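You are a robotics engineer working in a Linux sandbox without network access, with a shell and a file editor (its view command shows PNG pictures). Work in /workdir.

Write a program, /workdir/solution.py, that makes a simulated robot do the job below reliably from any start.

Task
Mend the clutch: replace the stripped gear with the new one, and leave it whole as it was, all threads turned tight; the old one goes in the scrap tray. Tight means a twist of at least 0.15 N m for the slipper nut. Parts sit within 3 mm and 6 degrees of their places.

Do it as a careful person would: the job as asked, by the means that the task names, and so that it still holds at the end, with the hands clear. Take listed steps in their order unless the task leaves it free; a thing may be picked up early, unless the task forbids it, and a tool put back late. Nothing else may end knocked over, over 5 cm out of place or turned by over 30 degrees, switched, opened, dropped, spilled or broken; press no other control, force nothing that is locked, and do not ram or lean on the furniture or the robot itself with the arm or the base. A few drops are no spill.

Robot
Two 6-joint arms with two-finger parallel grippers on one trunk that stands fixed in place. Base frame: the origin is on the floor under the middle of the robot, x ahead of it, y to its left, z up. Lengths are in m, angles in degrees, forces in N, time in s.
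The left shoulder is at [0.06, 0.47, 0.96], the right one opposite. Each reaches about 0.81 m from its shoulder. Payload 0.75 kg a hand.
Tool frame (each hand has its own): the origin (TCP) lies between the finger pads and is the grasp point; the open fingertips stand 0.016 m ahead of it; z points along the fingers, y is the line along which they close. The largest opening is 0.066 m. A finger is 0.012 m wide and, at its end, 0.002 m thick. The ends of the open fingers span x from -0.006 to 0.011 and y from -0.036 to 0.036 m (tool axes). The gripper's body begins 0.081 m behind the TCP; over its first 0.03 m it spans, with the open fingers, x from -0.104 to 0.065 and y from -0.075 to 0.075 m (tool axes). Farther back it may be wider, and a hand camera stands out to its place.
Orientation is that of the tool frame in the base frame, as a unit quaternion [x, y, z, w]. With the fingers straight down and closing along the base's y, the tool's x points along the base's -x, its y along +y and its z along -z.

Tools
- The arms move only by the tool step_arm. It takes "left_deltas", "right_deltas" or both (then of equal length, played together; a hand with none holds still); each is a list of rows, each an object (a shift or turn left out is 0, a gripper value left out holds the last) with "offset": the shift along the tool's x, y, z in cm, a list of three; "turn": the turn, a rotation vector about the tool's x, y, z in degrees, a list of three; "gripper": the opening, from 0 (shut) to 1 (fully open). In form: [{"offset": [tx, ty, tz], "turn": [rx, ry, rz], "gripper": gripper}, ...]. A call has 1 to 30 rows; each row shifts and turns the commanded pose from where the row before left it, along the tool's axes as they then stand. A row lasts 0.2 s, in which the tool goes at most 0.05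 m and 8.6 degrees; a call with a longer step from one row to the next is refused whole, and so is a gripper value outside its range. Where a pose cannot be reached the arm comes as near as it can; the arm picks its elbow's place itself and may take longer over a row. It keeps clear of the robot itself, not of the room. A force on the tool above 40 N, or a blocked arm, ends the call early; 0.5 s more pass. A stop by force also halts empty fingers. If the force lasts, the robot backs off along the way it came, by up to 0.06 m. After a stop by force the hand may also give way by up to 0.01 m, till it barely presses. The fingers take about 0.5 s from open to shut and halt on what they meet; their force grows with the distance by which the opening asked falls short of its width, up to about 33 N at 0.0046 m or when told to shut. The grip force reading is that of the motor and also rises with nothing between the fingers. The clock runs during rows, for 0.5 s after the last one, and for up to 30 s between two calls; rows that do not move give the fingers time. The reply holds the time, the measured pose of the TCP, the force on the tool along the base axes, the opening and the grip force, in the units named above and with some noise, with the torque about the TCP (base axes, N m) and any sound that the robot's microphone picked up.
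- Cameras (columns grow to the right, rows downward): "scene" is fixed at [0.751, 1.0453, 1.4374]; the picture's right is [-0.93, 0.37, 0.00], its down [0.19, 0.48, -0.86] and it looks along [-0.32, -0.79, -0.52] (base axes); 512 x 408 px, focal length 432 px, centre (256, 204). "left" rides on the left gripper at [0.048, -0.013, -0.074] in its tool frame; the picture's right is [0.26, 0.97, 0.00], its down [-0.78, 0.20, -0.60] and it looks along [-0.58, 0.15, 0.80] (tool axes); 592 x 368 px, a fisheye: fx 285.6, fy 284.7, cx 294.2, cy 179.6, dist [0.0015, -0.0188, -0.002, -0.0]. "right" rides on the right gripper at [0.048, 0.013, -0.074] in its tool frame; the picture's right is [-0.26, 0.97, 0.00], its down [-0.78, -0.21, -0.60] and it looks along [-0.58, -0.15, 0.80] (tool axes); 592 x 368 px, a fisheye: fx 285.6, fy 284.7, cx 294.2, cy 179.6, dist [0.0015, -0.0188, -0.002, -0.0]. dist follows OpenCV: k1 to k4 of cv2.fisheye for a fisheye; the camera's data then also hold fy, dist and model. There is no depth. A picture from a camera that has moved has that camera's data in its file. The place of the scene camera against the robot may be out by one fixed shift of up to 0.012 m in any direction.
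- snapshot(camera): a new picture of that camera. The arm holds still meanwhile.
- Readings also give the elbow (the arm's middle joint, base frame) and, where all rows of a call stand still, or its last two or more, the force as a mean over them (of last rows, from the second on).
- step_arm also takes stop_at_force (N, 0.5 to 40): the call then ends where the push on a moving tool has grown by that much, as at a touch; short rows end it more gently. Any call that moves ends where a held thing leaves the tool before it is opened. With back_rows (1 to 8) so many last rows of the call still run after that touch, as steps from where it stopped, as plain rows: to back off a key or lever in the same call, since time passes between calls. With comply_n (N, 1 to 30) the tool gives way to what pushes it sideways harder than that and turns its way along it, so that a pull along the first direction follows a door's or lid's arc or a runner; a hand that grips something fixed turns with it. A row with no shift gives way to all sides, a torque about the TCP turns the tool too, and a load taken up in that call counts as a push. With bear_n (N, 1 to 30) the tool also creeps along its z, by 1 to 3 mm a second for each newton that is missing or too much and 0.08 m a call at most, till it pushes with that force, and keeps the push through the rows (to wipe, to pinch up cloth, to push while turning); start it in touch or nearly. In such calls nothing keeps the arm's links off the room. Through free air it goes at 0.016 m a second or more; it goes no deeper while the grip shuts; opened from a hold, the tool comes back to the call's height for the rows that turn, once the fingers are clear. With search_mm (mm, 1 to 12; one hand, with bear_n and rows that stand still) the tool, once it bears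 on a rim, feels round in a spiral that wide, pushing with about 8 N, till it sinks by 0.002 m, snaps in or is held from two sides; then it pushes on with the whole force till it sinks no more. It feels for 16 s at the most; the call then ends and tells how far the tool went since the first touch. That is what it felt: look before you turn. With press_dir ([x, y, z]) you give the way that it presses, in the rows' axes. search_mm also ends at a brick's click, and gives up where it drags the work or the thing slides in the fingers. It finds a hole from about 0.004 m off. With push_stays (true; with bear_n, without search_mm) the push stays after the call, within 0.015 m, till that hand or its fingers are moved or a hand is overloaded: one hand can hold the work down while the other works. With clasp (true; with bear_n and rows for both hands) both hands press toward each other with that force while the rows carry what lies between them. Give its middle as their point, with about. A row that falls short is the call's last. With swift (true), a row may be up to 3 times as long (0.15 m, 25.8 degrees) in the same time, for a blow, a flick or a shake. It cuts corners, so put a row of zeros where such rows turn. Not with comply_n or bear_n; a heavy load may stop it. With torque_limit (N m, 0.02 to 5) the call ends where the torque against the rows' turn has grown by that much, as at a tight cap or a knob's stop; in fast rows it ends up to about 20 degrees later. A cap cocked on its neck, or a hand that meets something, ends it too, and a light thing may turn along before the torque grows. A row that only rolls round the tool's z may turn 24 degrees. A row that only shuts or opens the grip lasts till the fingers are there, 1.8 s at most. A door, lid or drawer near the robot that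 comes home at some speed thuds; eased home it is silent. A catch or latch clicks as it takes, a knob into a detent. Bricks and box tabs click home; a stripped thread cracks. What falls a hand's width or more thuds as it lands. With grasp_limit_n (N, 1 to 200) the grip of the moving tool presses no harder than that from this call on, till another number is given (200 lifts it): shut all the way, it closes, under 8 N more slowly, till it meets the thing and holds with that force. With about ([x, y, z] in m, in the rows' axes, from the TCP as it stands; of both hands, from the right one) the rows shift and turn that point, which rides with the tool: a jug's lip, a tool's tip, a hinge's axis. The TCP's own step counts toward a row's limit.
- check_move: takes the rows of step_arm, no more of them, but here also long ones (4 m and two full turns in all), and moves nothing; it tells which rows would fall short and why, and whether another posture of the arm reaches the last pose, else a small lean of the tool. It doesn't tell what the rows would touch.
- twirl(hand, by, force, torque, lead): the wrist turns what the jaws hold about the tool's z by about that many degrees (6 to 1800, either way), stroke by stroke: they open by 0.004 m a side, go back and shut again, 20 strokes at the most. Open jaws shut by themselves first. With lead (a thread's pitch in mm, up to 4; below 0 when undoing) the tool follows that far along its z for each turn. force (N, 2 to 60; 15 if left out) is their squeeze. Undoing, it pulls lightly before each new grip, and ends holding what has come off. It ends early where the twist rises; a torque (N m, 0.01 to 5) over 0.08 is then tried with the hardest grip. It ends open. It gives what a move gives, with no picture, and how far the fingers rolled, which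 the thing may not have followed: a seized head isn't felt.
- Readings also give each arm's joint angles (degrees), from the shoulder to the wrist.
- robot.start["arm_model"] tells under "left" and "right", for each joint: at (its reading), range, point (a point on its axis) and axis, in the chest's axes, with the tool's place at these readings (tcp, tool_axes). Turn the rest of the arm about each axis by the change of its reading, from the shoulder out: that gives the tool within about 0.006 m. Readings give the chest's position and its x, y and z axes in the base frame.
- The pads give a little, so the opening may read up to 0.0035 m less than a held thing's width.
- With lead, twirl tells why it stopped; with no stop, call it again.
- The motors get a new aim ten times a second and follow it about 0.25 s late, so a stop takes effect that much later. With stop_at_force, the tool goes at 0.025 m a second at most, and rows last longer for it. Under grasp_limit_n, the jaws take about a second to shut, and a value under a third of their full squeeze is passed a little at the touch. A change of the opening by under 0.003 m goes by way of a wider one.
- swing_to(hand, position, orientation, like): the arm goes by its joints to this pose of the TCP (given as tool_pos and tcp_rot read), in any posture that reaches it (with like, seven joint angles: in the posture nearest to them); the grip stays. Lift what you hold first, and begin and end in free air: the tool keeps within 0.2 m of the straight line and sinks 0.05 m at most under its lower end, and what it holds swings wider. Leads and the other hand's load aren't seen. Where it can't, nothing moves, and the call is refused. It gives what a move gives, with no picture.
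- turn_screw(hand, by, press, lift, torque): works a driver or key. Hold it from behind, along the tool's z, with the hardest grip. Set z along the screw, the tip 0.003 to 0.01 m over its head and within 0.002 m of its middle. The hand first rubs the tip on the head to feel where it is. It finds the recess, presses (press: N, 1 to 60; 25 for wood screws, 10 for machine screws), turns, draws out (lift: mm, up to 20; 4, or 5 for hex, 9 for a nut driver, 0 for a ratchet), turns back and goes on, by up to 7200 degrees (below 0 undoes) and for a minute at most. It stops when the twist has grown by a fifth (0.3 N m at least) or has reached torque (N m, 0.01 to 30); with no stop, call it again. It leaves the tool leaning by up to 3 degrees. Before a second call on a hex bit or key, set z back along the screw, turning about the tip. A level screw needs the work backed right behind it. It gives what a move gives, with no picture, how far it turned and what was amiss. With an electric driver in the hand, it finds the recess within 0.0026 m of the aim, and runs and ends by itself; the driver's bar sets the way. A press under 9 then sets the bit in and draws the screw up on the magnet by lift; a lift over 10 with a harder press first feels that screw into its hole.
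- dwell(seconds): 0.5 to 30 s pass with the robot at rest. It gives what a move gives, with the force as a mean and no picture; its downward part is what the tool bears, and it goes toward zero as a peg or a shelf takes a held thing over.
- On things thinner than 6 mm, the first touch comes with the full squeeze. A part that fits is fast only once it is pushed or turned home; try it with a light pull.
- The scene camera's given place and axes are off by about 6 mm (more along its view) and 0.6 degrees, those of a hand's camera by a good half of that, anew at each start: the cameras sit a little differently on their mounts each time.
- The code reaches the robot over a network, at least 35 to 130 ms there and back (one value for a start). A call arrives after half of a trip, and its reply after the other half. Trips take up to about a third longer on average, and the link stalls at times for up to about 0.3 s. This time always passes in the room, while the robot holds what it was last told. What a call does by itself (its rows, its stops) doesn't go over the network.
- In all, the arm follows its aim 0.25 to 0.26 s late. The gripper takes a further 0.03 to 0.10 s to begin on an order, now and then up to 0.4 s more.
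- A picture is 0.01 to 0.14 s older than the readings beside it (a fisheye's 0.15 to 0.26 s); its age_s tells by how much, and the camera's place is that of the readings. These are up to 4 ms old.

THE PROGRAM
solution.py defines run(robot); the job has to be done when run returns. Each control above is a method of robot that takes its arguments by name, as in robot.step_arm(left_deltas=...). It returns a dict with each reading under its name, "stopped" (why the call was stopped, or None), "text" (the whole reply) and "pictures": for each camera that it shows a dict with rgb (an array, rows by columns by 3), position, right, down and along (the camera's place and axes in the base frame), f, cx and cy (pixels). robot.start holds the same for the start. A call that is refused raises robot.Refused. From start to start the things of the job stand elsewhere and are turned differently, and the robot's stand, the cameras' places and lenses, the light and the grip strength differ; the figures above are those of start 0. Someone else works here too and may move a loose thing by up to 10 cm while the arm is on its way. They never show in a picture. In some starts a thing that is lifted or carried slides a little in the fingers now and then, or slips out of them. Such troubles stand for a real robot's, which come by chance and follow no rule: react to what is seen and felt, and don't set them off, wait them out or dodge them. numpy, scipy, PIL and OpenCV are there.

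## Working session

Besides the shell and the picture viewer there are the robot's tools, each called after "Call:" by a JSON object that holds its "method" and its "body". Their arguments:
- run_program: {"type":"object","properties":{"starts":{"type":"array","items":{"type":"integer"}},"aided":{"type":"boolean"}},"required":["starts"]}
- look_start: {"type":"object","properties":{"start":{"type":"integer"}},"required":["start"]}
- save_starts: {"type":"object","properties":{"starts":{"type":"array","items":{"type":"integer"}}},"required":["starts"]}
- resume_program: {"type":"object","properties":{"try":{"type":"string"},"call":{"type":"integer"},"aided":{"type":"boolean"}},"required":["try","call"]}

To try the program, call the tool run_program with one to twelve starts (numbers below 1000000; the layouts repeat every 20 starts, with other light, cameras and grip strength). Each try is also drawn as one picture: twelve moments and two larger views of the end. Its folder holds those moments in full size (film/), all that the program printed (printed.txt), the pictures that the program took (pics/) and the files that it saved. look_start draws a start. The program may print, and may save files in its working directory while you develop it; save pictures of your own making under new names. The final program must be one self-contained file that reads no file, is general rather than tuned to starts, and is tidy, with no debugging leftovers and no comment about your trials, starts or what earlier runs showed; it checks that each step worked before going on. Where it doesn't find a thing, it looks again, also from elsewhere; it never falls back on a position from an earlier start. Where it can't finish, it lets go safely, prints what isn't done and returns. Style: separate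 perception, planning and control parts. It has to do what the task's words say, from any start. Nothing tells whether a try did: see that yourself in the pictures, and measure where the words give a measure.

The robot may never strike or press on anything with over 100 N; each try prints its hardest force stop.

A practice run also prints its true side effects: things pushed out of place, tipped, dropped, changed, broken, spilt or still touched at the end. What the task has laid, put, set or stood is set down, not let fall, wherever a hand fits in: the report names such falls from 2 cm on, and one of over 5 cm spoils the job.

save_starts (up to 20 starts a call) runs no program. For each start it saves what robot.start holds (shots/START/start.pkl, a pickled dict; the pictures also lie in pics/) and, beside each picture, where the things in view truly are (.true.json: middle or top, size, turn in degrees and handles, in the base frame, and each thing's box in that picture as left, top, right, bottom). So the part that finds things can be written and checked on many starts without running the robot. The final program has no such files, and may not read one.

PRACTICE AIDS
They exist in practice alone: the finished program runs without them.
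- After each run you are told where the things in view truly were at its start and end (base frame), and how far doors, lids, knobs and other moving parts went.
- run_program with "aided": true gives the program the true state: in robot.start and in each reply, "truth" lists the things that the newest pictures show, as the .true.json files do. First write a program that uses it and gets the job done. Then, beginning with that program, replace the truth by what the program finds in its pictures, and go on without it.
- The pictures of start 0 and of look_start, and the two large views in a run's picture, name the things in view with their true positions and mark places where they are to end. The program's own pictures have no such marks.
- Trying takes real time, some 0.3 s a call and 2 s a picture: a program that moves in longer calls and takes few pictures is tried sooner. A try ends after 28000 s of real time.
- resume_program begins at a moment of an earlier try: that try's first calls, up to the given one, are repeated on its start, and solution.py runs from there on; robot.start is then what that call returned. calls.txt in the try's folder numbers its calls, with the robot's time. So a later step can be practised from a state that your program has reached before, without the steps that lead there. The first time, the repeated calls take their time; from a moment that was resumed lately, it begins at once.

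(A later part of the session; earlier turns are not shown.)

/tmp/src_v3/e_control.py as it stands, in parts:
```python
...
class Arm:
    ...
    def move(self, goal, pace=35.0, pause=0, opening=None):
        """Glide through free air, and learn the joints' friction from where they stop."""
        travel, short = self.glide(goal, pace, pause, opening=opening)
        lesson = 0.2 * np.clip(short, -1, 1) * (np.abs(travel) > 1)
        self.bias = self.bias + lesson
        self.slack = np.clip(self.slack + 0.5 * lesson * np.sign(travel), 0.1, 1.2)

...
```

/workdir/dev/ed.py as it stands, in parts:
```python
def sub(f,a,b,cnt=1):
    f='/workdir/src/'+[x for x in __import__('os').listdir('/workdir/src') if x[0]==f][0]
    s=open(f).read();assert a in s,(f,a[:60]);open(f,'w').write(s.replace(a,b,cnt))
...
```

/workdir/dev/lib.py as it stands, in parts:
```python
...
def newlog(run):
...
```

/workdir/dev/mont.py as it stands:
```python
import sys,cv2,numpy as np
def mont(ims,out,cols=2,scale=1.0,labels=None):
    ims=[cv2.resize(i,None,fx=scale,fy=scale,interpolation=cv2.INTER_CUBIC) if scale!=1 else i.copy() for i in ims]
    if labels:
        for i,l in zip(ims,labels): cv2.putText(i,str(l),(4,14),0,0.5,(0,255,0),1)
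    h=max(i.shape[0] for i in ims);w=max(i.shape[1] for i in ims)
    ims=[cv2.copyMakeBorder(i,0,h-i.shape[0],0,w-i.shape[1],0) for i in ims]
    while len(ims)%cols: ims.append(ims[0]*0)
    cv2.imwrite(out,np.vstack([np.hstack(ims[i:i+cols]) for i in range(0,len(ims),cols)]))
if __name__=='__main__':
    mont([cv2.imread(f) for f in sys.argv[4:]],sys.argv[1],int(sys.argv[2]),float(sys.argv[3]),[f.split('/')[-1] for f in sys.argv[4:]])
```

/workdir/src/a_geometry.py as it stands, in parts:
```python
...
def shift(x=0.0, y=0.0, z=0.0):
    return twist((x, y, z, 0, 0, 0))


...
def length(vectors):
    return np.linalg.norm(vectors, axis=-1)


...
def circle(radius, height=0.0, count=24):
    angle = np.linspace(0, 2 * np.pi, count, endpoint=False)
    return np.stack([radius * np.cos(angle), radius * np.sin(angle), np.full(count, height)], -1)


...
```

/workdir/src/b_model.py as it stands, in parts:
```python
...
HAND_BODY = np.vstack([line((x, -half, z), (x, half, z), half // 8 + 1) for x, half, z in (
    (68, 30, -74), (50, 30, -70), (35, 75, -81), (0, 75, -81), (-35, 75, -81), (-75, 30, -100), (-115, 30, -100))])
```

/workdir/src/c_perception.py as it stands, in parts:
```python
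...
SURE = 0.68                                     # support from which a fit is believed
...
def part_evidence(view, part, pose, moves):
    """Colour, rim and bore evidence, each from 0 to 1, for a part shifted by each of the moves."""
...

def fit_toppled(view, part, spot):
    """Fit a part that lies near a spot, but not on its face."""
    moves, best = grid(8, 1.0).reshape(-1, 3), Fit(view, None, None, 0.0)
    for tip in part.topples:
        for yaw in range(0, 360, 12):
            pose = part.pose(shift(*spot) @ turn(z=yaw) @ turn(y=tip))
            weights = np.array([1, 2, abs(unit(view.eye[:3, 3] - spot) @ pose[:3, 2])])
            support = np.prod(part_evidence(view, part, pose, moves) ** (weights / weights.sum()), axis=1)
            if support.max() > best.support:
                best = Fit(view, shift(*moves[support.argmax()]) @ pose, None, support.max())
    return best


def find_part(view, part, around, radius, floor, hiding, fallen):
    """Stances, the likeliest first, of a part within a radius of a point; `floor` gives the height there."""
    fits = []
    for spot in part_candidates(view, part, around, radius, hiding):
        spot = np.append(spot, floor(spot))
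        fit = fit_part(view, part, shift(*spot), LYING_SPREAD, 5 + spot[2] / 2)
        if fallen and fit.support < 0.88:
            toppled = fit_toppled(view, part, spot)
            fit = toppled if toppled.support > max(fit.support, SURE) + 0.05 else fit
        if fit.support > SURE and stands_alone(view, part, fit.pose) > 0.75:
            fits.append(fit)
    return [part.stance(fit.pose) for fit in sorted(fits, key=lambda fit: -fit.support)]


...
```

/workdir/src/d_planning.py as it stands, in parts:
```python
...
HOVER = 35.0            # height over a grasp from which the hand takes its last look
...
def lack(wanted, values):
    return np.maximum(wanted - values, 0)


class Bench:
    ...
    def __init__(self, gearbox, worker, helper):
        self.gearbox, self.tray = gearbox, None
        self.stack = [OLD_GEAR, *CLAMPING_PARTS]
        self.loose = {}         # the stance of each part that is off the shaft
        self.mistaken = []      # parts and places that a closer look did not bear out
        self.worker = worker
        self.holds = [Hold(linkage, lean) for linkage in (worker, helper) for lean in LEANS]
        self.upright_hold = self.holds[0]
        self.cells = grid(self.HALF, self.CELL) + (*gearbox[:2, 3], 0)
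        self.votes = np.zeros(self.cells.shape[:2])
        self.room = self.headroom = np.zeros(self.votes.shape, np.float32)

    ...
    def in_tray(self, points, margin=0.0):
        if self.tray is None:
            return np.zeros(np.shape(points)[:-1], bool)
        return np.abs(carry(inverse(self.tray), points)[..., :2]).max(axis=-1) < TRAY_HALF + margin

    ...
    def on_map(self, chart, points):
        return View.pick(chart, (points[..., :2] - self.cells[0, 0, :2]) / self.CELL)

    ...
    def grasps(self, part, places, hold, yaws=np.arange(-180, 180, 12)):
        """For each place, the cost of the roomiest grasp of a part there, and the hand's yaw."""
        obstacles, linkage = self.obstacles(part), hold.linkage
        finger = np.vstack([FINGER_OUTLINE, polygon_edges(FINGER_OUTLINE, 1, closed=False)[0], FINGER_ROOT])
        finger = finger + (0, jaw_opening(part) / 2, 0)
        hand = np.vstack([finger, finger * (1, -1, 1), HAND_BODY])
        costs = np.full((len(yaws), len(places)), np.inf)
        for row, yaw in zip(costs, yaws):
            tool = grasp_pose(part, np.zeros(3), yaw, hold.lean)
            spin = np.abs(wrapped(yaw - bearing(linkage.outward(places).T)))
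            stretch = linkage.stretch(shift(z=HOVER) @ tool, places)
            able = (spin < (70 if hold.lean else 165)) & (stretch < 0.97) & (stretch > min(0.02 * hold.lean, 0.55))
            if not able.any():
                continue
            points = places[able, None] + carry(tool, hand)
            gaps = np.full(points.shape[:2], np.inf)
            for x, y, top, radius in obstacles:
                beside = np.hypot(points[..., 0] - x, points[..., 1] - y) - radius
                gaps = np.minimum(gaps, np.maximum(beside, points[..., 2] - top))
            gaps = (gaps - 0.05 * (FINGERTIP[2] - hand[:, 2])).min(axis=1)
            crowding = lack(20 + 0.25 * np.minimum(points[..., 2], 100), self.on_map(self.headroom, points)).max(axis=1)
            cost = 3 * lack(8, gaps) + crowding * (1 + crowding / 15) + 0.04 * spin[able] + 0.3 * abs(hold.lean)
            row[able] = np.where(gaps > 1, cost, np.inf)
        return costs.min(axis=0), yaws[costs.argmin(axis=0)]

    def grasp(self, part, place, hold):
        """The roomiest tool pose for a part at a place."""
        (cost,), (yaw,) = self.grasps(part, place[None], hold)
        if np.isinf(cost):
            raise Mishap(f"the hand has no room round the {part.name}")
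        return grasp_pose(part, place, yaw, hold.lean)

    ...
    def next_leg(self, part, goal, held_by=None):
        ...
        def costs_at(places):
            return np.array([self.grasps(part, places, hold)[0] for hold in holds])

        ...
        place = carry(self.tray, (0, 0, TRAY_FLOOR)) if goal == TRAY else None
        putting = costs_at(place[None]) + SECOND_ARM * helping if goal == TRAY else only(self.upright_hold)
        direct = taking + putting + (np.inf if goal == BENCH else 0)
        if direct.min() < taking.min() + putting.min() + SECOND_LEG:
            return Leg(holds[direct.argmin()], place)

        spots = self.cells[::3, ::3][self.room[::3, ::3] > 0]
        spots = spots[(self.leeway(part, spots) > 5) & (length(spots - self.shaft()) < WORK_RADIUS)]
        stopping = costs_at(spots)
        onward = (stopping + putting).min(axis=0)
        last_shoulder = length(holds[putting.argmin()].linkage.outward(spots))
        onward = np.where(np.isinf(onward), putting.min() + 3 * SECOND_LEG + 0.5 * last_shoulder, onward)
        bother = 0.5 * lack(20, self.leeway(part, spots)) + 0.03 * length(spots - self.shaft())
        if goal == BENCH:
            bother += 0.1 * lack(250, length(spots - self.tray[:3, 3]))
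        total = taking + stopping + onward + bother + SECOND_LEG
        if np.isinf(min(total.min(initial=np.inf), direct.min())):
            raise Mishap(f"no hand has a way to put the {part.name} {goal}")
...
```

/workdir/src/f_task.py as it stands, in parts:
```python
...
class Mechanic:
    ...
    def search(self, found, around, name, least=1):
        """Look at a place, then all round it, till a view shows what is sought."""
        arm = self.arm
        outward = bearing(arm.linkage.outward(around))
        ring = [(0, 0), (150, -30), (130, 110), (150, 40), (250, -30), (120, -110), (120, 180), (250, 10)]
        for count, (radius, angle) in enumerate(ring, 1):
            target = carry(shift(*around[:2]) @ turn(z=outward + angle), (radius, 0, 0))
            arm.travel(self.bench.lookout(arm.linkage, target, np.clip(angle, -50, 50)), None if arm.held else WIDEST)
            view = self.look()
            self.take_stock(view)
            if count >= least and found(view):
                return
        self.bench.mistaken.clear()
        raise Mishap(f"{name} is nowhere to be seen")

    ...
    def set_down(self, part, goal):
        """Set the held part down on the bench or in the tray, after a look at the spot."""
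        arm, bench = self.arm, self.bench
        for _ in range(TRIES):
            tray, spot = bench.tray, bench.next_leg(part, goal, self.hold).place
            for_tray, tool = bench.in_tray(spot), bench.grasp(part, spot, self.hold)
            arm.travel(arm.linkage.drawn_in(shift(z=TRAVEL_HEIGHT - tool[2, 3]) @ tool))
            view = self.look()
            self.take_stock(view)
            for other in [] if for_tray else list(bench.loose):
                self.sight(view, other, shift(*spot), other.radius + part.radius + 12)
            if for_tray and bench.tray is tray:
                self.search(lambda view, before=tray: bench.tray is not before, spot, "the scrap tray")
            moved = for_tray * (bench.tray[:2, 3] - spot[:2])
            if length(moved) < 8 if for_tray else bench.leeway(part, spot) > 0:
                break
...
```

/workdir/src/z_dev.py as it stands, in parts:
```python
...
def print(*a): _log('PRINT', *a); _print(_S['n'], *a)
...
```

```bash
cd /workdir && cat dev/t_top.py dev/x_topple.py dev/lib.py dev/ed.py build.sh; ls runs | tail -30; df -h /workdir | tail -1
```

```text
import sys;sys.path.insert(0,'/workdir/dev')
from lib import *
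from multiprocessing import Pool
def job(run):
    L=newlog(run);rows=[]
    for i,r in enumerate(L['views']):
        if r['gearbox'] is None or 'survey' in r['where']: continue
        v=L['view'](i,True);T=truepos(L,i)
        b=Bench(L['G'],L['K']['left'],L['K']['right']);b.tray=r['tray'];b.stack=[BYNAME[n] for n in r['stack']]
        if r['held']: v.hide(carry(v.tool@r['in_hand'],BYNAME[r['held']].rims(2)))
        for n,p in NAMES.items():
            t,listed=T.get(p,(0,False))
            if not listed or t[2]>20 or r['held']==p.name or p==NEW_GEAR or length(t-v.eye[:3,3])>340: continue
            if v.sees(circle(p.radius+2)+t,discs=b.blinds()).mean()<.95: continue
            c=part_candidates(v,p,t[:2],20,b.blinds());spot=np.append(c[0] if c else t[:2],b.floor(t))
            f=fit_part(v,p,shift(*spot),LYING_SPREAD,5);ev=v.debug[2];g=fit_toppled(v,p,spot)
            s=(p.radius+10)*286/length(t-v.eye[:3,3])*2;z=120/s;c0=v.project(t)
            M=np.float32([[z,0,60-c0[0]*z],[0,z,60-c0[1]*z]])
            im=np.uint8(np.clip(cv2.warpAffine(v.rgb[...,::-1],M,(120,120),flags=cv2.INTER_CUBIC),0,255)).copy()
            for q in v.project(carry(g.pose,part_outline(v,p,g.pose)[0][0]))[::2]: cv2.circle(im,tuple(np.int32(M[:,:2]@q+M[:,2])),1,(0,255,0),-1)
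            rows.append((p.name,v.truth[n]['tilt'],f.support,g.support,label(im,'%d %d %d%s'%(v.truth[n]['tilt'],100*f.support,100*g.support,'' if c else ' X')),run,i,ev))
    return rows
if __name__=='__main__':
    R=sum(Pool(2).map(job,[r[5:] for g in sys.argv[1:] for r in sorted(glob.glob('runs/'+g))],1),[])
    ims=[];blank=np.zeros((120,120,3),np.uint8)
    for p in BYNAME:
        up=sorted([r for r in R if r[0]==p and r[1]%180<3],key=lambda r:r[2]-r[3]);top=sorted([r for r in R if r[0]==p and r[1]%180>=3],key=lambda r:r[3]-r[2])
        if up or top: ims+=([r[4] for r in top[::1+len(top)//10]]+[blank]*9)[:9]+([r[4] for r in up]+[blank]*3)[:3]
        print(p,len(up),len(top))
    mont(ims,'/tmp/m.png',12,1)
def _tilt(part):
    name = {'spring': 'slipper spring'}.get(part.name, part.name)
    return [t['tilt'] for t in _S['truth'] if t['name'] == name]
def _experiment(m):
    m.survey(); m.unscrew(); a = m.arm; b = m.bench
    def topple(part):
        for lean in (-38, -33, -28, -23) if part == PLATE else (-30, -25, -20):
            place = b.loose[part][:3, 3]
            try: tool = b.grasp(part, place, Hold(a.linkage, lean)); break
            except Mishap: pass
        else: return print('cannot topple', part.name)
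        def pick(p, g):
            place = b.loose[p][:3, 3]; t = grasp_pose(p, place, heading(tool) + 180, lean)
            return Hold(a.linkage, RIGHTING_LEAN), t, shift(*place) @ turn(z=heading(t) + 180)
        b.pick = pick
        try: m.take_from_bench(part, BENCH)
        finally: del b.pick
        m.strays.add(part); m.set_down(part, BENCH)
    for part in (NUT, RETAINER, SPRING, PLATE):
        if not m.attempt(partial(m.bring, part, BENCH)): break
        try: topple(part)
        except Mishap as e: print('topple:', e)
        print('toppled', part.name, _tilt(part))
        ok = m.attempt(partial(m.bring, part, BENCH))
        print('righted', part.name, ok, _tilt(part))
    m.attempt(a.rest)
import sys,glob,pickle,types,os
os.environ['OMP_NUM_THREADS']='1'
sys.path.insert(0,'/workdir/dev')
from mont import mont
S=types.ModuleType('S');sys.modules['S']=S
for f in sorted(glob.glob('/workdir/src/[a-y]*.py')): exec(compile(open(f).read(),f,'exec'),S.__dict__)
from S import *
np.set_printoptions(precision=2,suppress=True,linewidth=200)
def oldlog(run,start=None):
    L=pickle.load(open(f'/workdir/runs/{run}/log.pkl','rb'))
    st=pickle.load(open('/workdir/shots/%s/start.pkl'%run.split('start')[1],'rb'))
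    K=Linkage(st,'left');V=[]
    for tag,cam,snap,last in L:
        if cam!='left' or 'left' not in snap.get('pictures',{}): continue
        v=View(snap['pictures']['left'],K,K.read(last),1000*last['left_opening']);v.tag=tag;v.truth={t['name']:t for t in snap.get('truth',[])};V.append(v)
    return K,V
def draw(v,centre,size=200,z=3,pts=(),marks=None,gamma=1):
    c=np.round(centre)-size//2
    M=np.float32([[z,0,-c[0]*z+(z-1)/2],[0,z,-c[1]*z+(z-1)/2]])
    im=np.uint8(np.clip(cv2.warpAffine(255*(v.rgb[...,::-1]/255)**gamma*(0.8+0.2*v.open[...,None]),M,(size*z,size*z),flags=cv2.INTER_CUBIC),0,255)).copy()
    f=lambda p:tuple(np.int32(np.round((M[:,:2]@p+M[:,2])*8)))
    if marks is not None:
        for p in marks.pixels: cv2.circle(im,f(p),10,(255,0,255),-1,cv2.LINE_AA,3)
    for p in (v.project(pts) if len(pts) else ()): cv2.circle(im,f(p),7,(0,255,0),-1,cv2.LINE_AA,3)
    return im
NAMES={'stripped gear':OLD_GEAR,'new gear':NEW_GEAR,'pressure plate':PLATE,'slipper spring':SPRING,'spring retainer':RETAINER,'slipper nut':NUT}
BYNAME={p.name:p for p in NAMES.values()}
import copy
def newlog(run):
    d=sorted(glob.glob(f'/workdir/runs/{run}'.rstrip('/')+'*'),key=len)[0]
    L=pickle.load(open(d+'/log.pkl','rb'))
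    L['K']={s:Linkage(L['start'],s) for s in('left','right')}
    def view(i,final=False):
        r=L['views'][i];K=copy.copy(L['K'][r['side']])
        K.offsets,K.mount,K.base=L['cal'][r['side']] if final else r['cal']
        pic=dict(r['pic']);pic['rgb']=cv2.imdecode(pic['rgb'],1)
        v=View(pic,K,r['joints'],r['opening']);v.r=r;v.index=i
        v.truth={t['name']:t for t in (r['truth'] or []) if t.get('tilt') is not None}
        return v
    L['view']=view;L['dir']=d
    return L
def label(im,t):
    cv2.putText(im,t,(4,16),cv2.FONT_HERSHEY_SIMPLEX,0.5,(0,0,0),3);cv2.putText(im,t,(4,16),cv2.FONT_HERSHEY_SIMPLEX,0.5,(255,255,255),1);return im
def truepos(L,i):
    """last known true centres (program frame) and whether listed in view i"""
    if 'sh' not in L:
        L['sh']=next(np.array(t['centre'])*1000*(1,1,0)+(0,0,850) for v in L['views'] for t in v['truth'] or [] if t['name']=='stripped gear')
        L['G']=levelled(next(v['gearbox'] for v in L['views'] if v['gearbox'] is not None))
    out={}
    for j in sorted(range(len(L['views'])),key=lambda j:-abs(j-i+0.1)-1000*(j>i)):
        for t in L['views'][j]['truth'] or []:
            if t['name'] in NAMES and 'centre' in t: out[NAMES[t['name']]]=(carry(L['G'],np.array(t['centre'])*1000-L['sh']),j==i)
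    return out
def sub(f,a,b,cnt=1):
    f='/workdir/src/'+[x for x in __import__('os').listdir('/workdir/src') if x[0]==f][0]
    s=open(f).read();assert a in s,(f,a[:60]);open(f,'w').write(s.replace(a,b,cnt))
def fn(f,name,new):
    """replace the def called name (with its body) by new text"""
    import ast
    f='/workdir/src/'+[x for x in __import__('os').listdir('/workdir/src') if x[0]==f][0]
    s=open(f).read();n=[n for n in ast.walk(ast.parse(s)) if isinstance(n,ast.FunctionDef) and n.name==name];assert len(n)==1,(name,len(n));n=n[0]
    L=s.split('\n');a=min([n.lineno]+[d.lineno for d in n.decorator_list])
    if new: L[a-1:n.end_lineno]=new.strip('\n').split('\n')
    else: L[a-1:n.end_lineno+(1 if n.col_offset else 2)]=[]
    open(f,'w').write('\n'.join(L))
#!/bin/sh
# build.sh [dev [extra files]] : concatenates src/ into solution.py
cd /workdir
if [ "$1" = dev ]; then shift; cat src/[a-y]*.py src/z_dev.py "$@" > solution.py; else cat src/[a-y]*.py > solution.py; fi
python -c "import ast;ast.parse(open('solution.py').read())"
014_start9
015_start0
015_start17
015_start5
016_start22
016_start24
016_start27
016_start30
016_start31
016_start33
016_start35
016_start36
017_start31
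017_start40
017_start41
017_start43
018_start44
018_start45
018_start46
018_start47
018_start48
018_start49
018_start50
018_start51
018_start58
018_start59
018_start61
018_start63
019_start60
019_start62
/dev/vda        252G  3.2G   78G   4% /
```

```bash
cd /workdir && sed -i "s/        print(p,len(up),len(top))/        print(p,len(up),len(top))\n        for r in top+up[:6]: print('   ',r[1],'%.2f %.2f'%(r[2],r[3]),r[5],r[6],r[7])/" dev/t_top.py && time python dev/t_top.py '019*' '017*'
```

```text
stripped gear 0 1
    164 0.90 0.88 017_start40 34 [1.   0.73 0.99]
new gear 0 0
pressure plate 5 0
    0 0.93 0.93 019_start62 50 [0.98 0.83 0.99]
    0 0.92 0.88 019_start62 48 [1.   0.79 0.98]
    0 0.92 0.85 019_start60 52 [1.   0.79 0.98]
    0 0.89 0.74 019_start60 51 [1.   0.72 0.97]
    0 0.93 0.75 019_start62 47 [1.   0.81 0.99]
spring 10 6
    90 0.80 0.94 019_start60 49 [0.72 0.89 0.79]
    90 0.74 0.89 019_start60 48 [0.65 0.85 0.73]
    90 0.73 0.91 019_start62 45 [0.63 0.87 0.71]
    90 0.73 0.91 019_start62 47 [0.74 0.81 0.64]
    90 0.73 0.94 019_start62 44 [0.7  0.93 0.58]
    90 0.58 0.82 019_start62 48 [0.73 0.69 0.39]
    180 0.80 0.95 017_start40 34 [0.58 0.91 0.99]
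    180 0.82 0.95 017_start40 31 [0.61 0.92 0.99]
    180 0.83 0.94 017_start40 28 [0.63 0.93 0.98]
    180 0.87 0.93 017_start40 33 [0.71 0.95 0.99]
    180 0.88 0.93 017_start40 29 [0.73 0.95 0.99]
    180 0.89 0.92 017_start40 30 [0.74 0.95 0.99]
spring retainer 19 4
    90 0.76 0.92 019_start60 39 [0.71 0.73 0.87]
    90 0.76 0.93 019_start62 35 [0.64 0.78 0.89]
    90 0.61 0.88 019_start62 36 [0.73 0.58 0.54]
    90 0.56 0.84 019_start60 40 [1.   0.63 0.28]
    0 0.91 0.90 019_start62 39 [0.88 0.97 0.87]
    0 0.91 0.90 019_start62 46 [0.83 0.97 0.94]
    0 0.92 0.90 019_start62 44 [0.83 0.97 0.96]
    180 0.92 0.89 019_start60 49 [0.98 0.96 0.82]
    0 0.89 0.85 019_start62 50 [0.76 0.94 0.98]
    0 0.94 0.89 019_start62 45 [0.89 0.97 0.96]
slipper nut 24 7
    90 0.62 0.68 019_start62 27 [1.   0.31 0.79]
    90 0.70 0.77 019_start62 26 [1.   0.57 0.59]
    90 0.69 0.80 017_start31 23 [1.   0.43 0.78]
    90 0.68 0.78 017_start31 24 [1.   0.49 0.63]
    90 0.72 0.86 019_start60 26 [1.   0.58 0.63]
    90 0.74 0.88 019_start60 28 [1.   0.58 0.69]
    90 0.49 0.64 019_start60 27 [0.99 0.23 0.53]
    180 0.64 0.72 017_start40 34 [1.   0.31 0.82]
    0 0.50 0.57 019_start60 51 [0.72 0.23 0.74]
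    180 0.97 0.81 017_start40 31 [1.   0.93 0.99]
    180 0.98 0.81 017_start40 22 [1.   0.94 0.99]
    180 0.98 0.80 017_start40 25 [0.99 0.94 0.99]
    180 0.98 0.80 017_start40 28 [1.   0.95 0.99]
real	0m11.244s
user	0m20.003s
sys	0m0.520s
```

```bash
cd /workdir && cat > /tmp/e.py <<'EOF'
import sys;sys.path.insert(0,'/workdir/dev')
from ed import *
sub('c','''def fit_toppled(view, part, spot):
    """Fit a part that lies near a spot, but not on its face."""''','''def fit_toppled(view, part, spot, tips):
    """Fit a part that lies near a spot, tilted by one of the given angles."""''')
sub('c','    for tip in part.topples:','    for tip in tips:')
sub('c','''            toppled = fit_toppled(view, part, spot)
            fit = toppled if toppled.support > max(fit.support, SURE) + 0.05 else fit
''','''            shows_bore = part_evidence(view, part, fit.pose, np.zeros((1, 3)))[0, 2] > 0.95
            toppled = fit_toppled(view, part, spot, [tip for tip in part.topples if tip != 90 or not shows_bore])
            fit = toppled if toppled.support > fit.support + 0.05 else fit
''')
sub('b','''(-75, 30, -100), (-115, 30, -100))])''','''(-75, 30, -100), (-115, 30, -100))])
WRIST = circle(50, -230, 8)''')
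sub('d','finger * (1, -1, 1), HAND_BODY])','finger * (1, -1, 1), HAND_BODY, WRIST])')
sub('d','''            crowding = lack(20 + 0.25 * np.minimum(points[..., 2], 100), self.on_map(self.headroom, points)).max(axis=1)
''','''            crowding = np.maximum(lack(20 + 0.25 * np.minimum(points[..., 2], 100), self.on_map(self.headroom, points)),
                                  lack(8, self.on_map(self.room, points)) * (points[..., 2] < 45)).max(axis=1)
''')
sub('d','''        self.worker = worker
''','''        self.tried = []         # spots at which the held part could not be set down
        self.worker = worker
''')
sub('d','''        stopping = costs_at(spots)
''','''        for tried in self.tried:
            spots = spots[length(spots - tried) > 40]
        stopping = costs_at(spots)
''')
sub('f','''            for_tray, tool = bench.in_tray(spot), bench.grasp(part, spot, self.hold)
''','''            for_tray, tool = bench.in_tray(spot), bench.grasp(part, spot, self.hold)
            bench.tried.append(spot)
''')
sub('f','''        bench.mistaken.clear()
        arm.move(shift(z=HOVER)''','''        bench.mistaken, bench.tried = [], []
        arm.move(shift(z=HOVER)''')
EOF
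python /tmp/e.py; python - <<'EOF'
import sys;sys.path.insert(0,'/workdir/dev')
from lib import *
L=newlog('018_start44');K=L['K']['left'];print(length(K.home_tool[:3,3]-K.pivots[4]),K.pivots)
EOF
cat dev/t_plan.py
```

```text
199.73557519881135 [[  60.1  470.   911.9]
 [  60.1  470.   959.9]
 [  70.5  464.8 1265.5]
 [ 240.9  379.  1325.8]
 [ 326.   336.1 1355.9]
 [ 324.2  336.9 1251.2]]
import sys;sys.path.insert(0,'/workdir/dev')
from lib import *
import time
ims=[]
for run in sys.argv[1:]:
    L=newlog(run)
    class R: start=L['start']
    m=Mechanic(R);K=m.arms['left'].linkage;K.offsets,K.mount,K.base=L['cal']['left']
    idx=[i for i,r in enumerate(L['views']) if r['where'].startswith('survey')];G=L['views'][idx[-1]]['gearbox']
    m.bench=b=Bench(G,K,m.arms['right'].linkage);t=time.time()
    for i in idx: m.take_stock(L['view'](i,True))
    rel=lambda p:None if p is None else np.round(p[:2]-G[:2,3]).astype(int)
    print(run,G[:2,3].round(),'tray',rel(b.tray[:3,3]),'new',rel(b.loose[NEW_GEAR][:3,3]),'%.1fs'%(time.time()-t))
    im=cv2.resize(np.uint8(np.dstack([(b.headroom<0)*150,(b.room>0)*100,(b.votes>0)*120])),None,fx=3,fy=3,interpolation=0)
    px=lambda p:tuple(np.int32((p[:2]-b.cells[0,0,:2])/5*3))
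    for o in b.obstacles(None): cv2.circle(im,px(o),int(o[3]*.6),(255,255,255),1)
    for n,(p,goal) in enumerate([(NEW_GEAR,SHAFT)]+[(p,BENCH) for p in CLAMPING_PARTS[::-1]]+[(OLD_GEAR,TRAY),(NEW_GEAR,SHAFT)]):
        for k in range(4):
            if b.has(p,goal):break
            t=time.time();h,s=b.next_leg(p,goal)
            if n==0 and s is None: break
            b.stack.remove(p) if p in b.stack else b.loose.pop(p)
            if s is None: b.stack.append(p);continue
            c,y=b.grasps(p,s[None],h);b.loose[p]=shift(*s);cv2.circle(im,px(s),int(p.radius*.6),(0,255,0),-1)
            cv2.polylines(im,[cv2.convexHull(np.int32([px(q) for q in carry(b.grasp(p,s,h),HAND_BODY)]))],True,(0,255,0))
            print('  %s %s%d %s y%d c%.0f'%(p.colour,h.linkage.side[0],h.lean,rel(s),y[0],c[0]),end='')
    print(' %.1fs'%(time.time()-t));ims.append(im[60:540,210:480])
mont(ims,'/tmp/m.png',6,.9)
```

```bash
cd /workdir && sed -i 's/WRIST = circle(50, -230, 8)/WRIST = circle(50, -210, 8)/' src/b_model.py && time python dev/t_plan.py 018_start44 018_start46 018_start47 018_start48 018_start49 018_start50 018_start51 018_start59 018_start61 018_start63 016_start30 016_start31
```

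```text
018_start44 [367. 210.] tray [ -28 -260] new [ 107 -187] 4.8s
  white l20 [  25 -125] y-48 c6  brass l0 [ 85 100] y-36 c1  black l0 [-65 100] y-24 c0  red l0 [115  55] y-12 c1  blue l0 [115  -5] y-108 c3  tan l10 [ -28 -260] y-24 c5 0.1s
018_start46 [320. 169.] tray [  95 -261] new [  18 -142] 3.6s
  brass l0 [115  55] y-12 c1  black l0 [-65 -95] y-60 c0  red l0 [-65  85] y-84 c1  blue l0 [115  -5] y24 c3  tan l30 [  95 -261] y-72 c21 0.1s
018_start47 [435. 213.] tray [  77 -214] new [122 -80] 3.8s
  white l30 [ -20 -125] y-36 c9  brass l0 [-20 115] y-24 c0  black l0 [ 40 115] y-24 c0  red l0 [100  70] y-24 c0  blue l0 [-65 145] y-12 c0  tan l30 [  77 -214] y-48 c21 0.1s
018_start48 [320. 114.] tray [ 101 -281] new [121 -93] 3.5s
  white l20 [  -5 -125] y-60 c6  brass l0 [115  55] y-36 c0  black l0 [-65 -95] y-72 c0  red l0 [115 -20] y-72 c1  blue l0 [ -65 -170] y-72 c0  tan l10 [  85 -140] y-60 c3  tan r0 [ 101 -281] y132 c4 0.1s
018_start49 [344.  63.] tray [ -18 -261] new [129 -89] 4.7s
  white l30 [ 85 115] y-36 c9  brass l0 [-20 115] y-48 c0  black l0 [115  25] y-36 c0  red l0 [ 25 145] y-36 c0  blue l0 [-65 160] y-60 c0  tan l0 [ -50 -110] y-60 c0  tan r0 [ -18 -261] y24 c1 0.1s
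018_start50 [366. 110.] tray [   8 -240] new [ 128 -202] 4.1s
  white r30 [ -20 -125] y60 c9  brass l0 [115  40] y-36 c0  black l0 [115 -20] y-72 c1  red l0 [-80  10] y-48 c0  blue l0 [-65  85] y-108 c9  tan l30 [   8 -240] y-72 c21 0.1s
018_start51 [365. 114.] tray [  14 -286] new [ -29 -158] 5.8s
  white l10 [ -20 -125] y-60 c3  brass l0 [ 85 100] y-36 c0  black l0 [115  55] y-36 c0  red l0 [-20 100] y-48 c0  blue l0 [115 -20] y-72 c1  tan l20 [  55 -170] y-60 c6  tan r0 [  14 -286] y48 c0 0.1s
018_start59 [412. 150.] tray [  49 -265] new [  48 -126] 3.7s
  white l10 [  -5 -125] y-48 c3  brass l0 [-20 115] y-36 c0  black l0 [ 40 115] y-24 c0  red l0 [100  70] y-24 c0  blue l0 [-35 175] y-24 c0  tan l0 [ -65 -170] y-48 c0  tan r0 [  49 -265] y60 c1 0.1s
018_start61 [412. 145.] tray [  40 -247] new [ -34 -108] 3.1s
  brass l0 [-20 115] y-36 c0  black l0 [ 40 115] y-24 c0  red l0 [115  40] y-36 c0  blue l0 [100 100] y-60 c1  tan l10 [ -65 -185] y-60 c3  tan r0 [  40 -247] y72 c1 0.1s
018_start63 [370. 103.] tray [ -48 -260] new [  82 -196] 4.1s
  white r0 [ -35 -125] y48 c0  brass l0 [100  85] y-60 c1  black l0 [115  25] y0 c2  red l0 [-65  85] y-84 c1  blue l0 [100 -20] y24 c3  tan l30 [ -48 -260] y-60 c21 0.2s
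016_start30 [366. 109.] tray [   8 -239] new [ 128 -201] 4.4s
  white r30 [ -20 -125] y60 c9  brass l0 [115  25] y-36 c0  black l0 [-80  -5] y-36 c1  red l0 [100 -35] y-72 c1  blue l0 [100  70] y-84 c3  tan l30 [   8 -239] y-72 c21 0.1s
016_start31 [374. 110.] tray [   9 -287] new [ -31 -158] 6.8s
  white l10 [ -20 -125] y-60 c3  brass l0 [115  40] y-36 c0  black l0 [ 85 100] y-36 c0  red l0 [ 10 100] y-48 c0  blue l0 [-65 100] y-12 c1  tan l10 [ -65 -185] y-60 c3  tan r0 [   9 -287] y72 c5 0.1s
real	2m28.768s
user	2m26.705s
sys	0m2.228s
```

View /tmp/m.png

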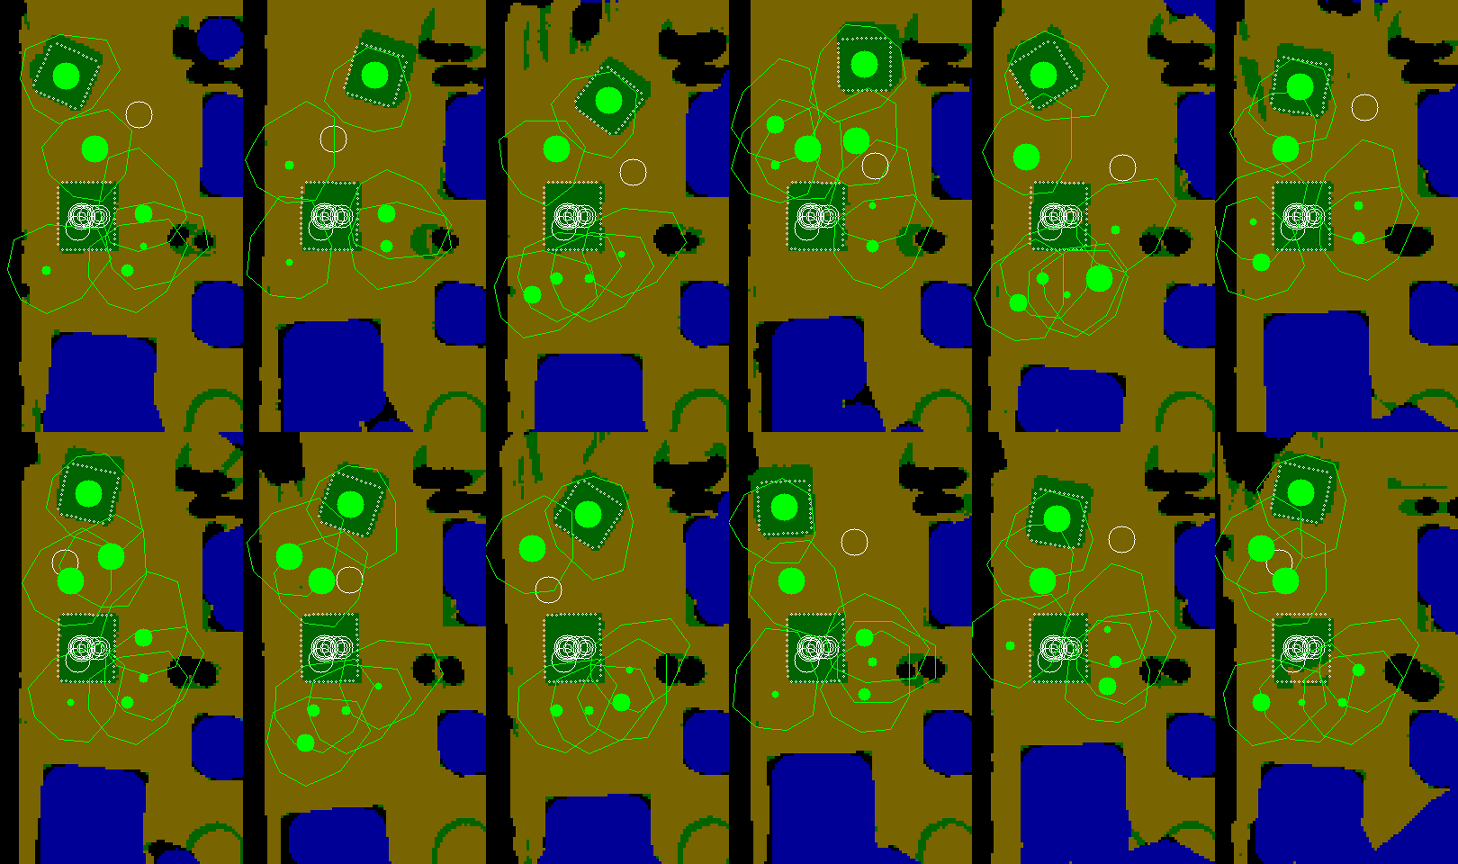

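```bash
cd /workdir && ./build.sh dev && cp -r src /tmp/src_v4
```

```text
(no output)
```

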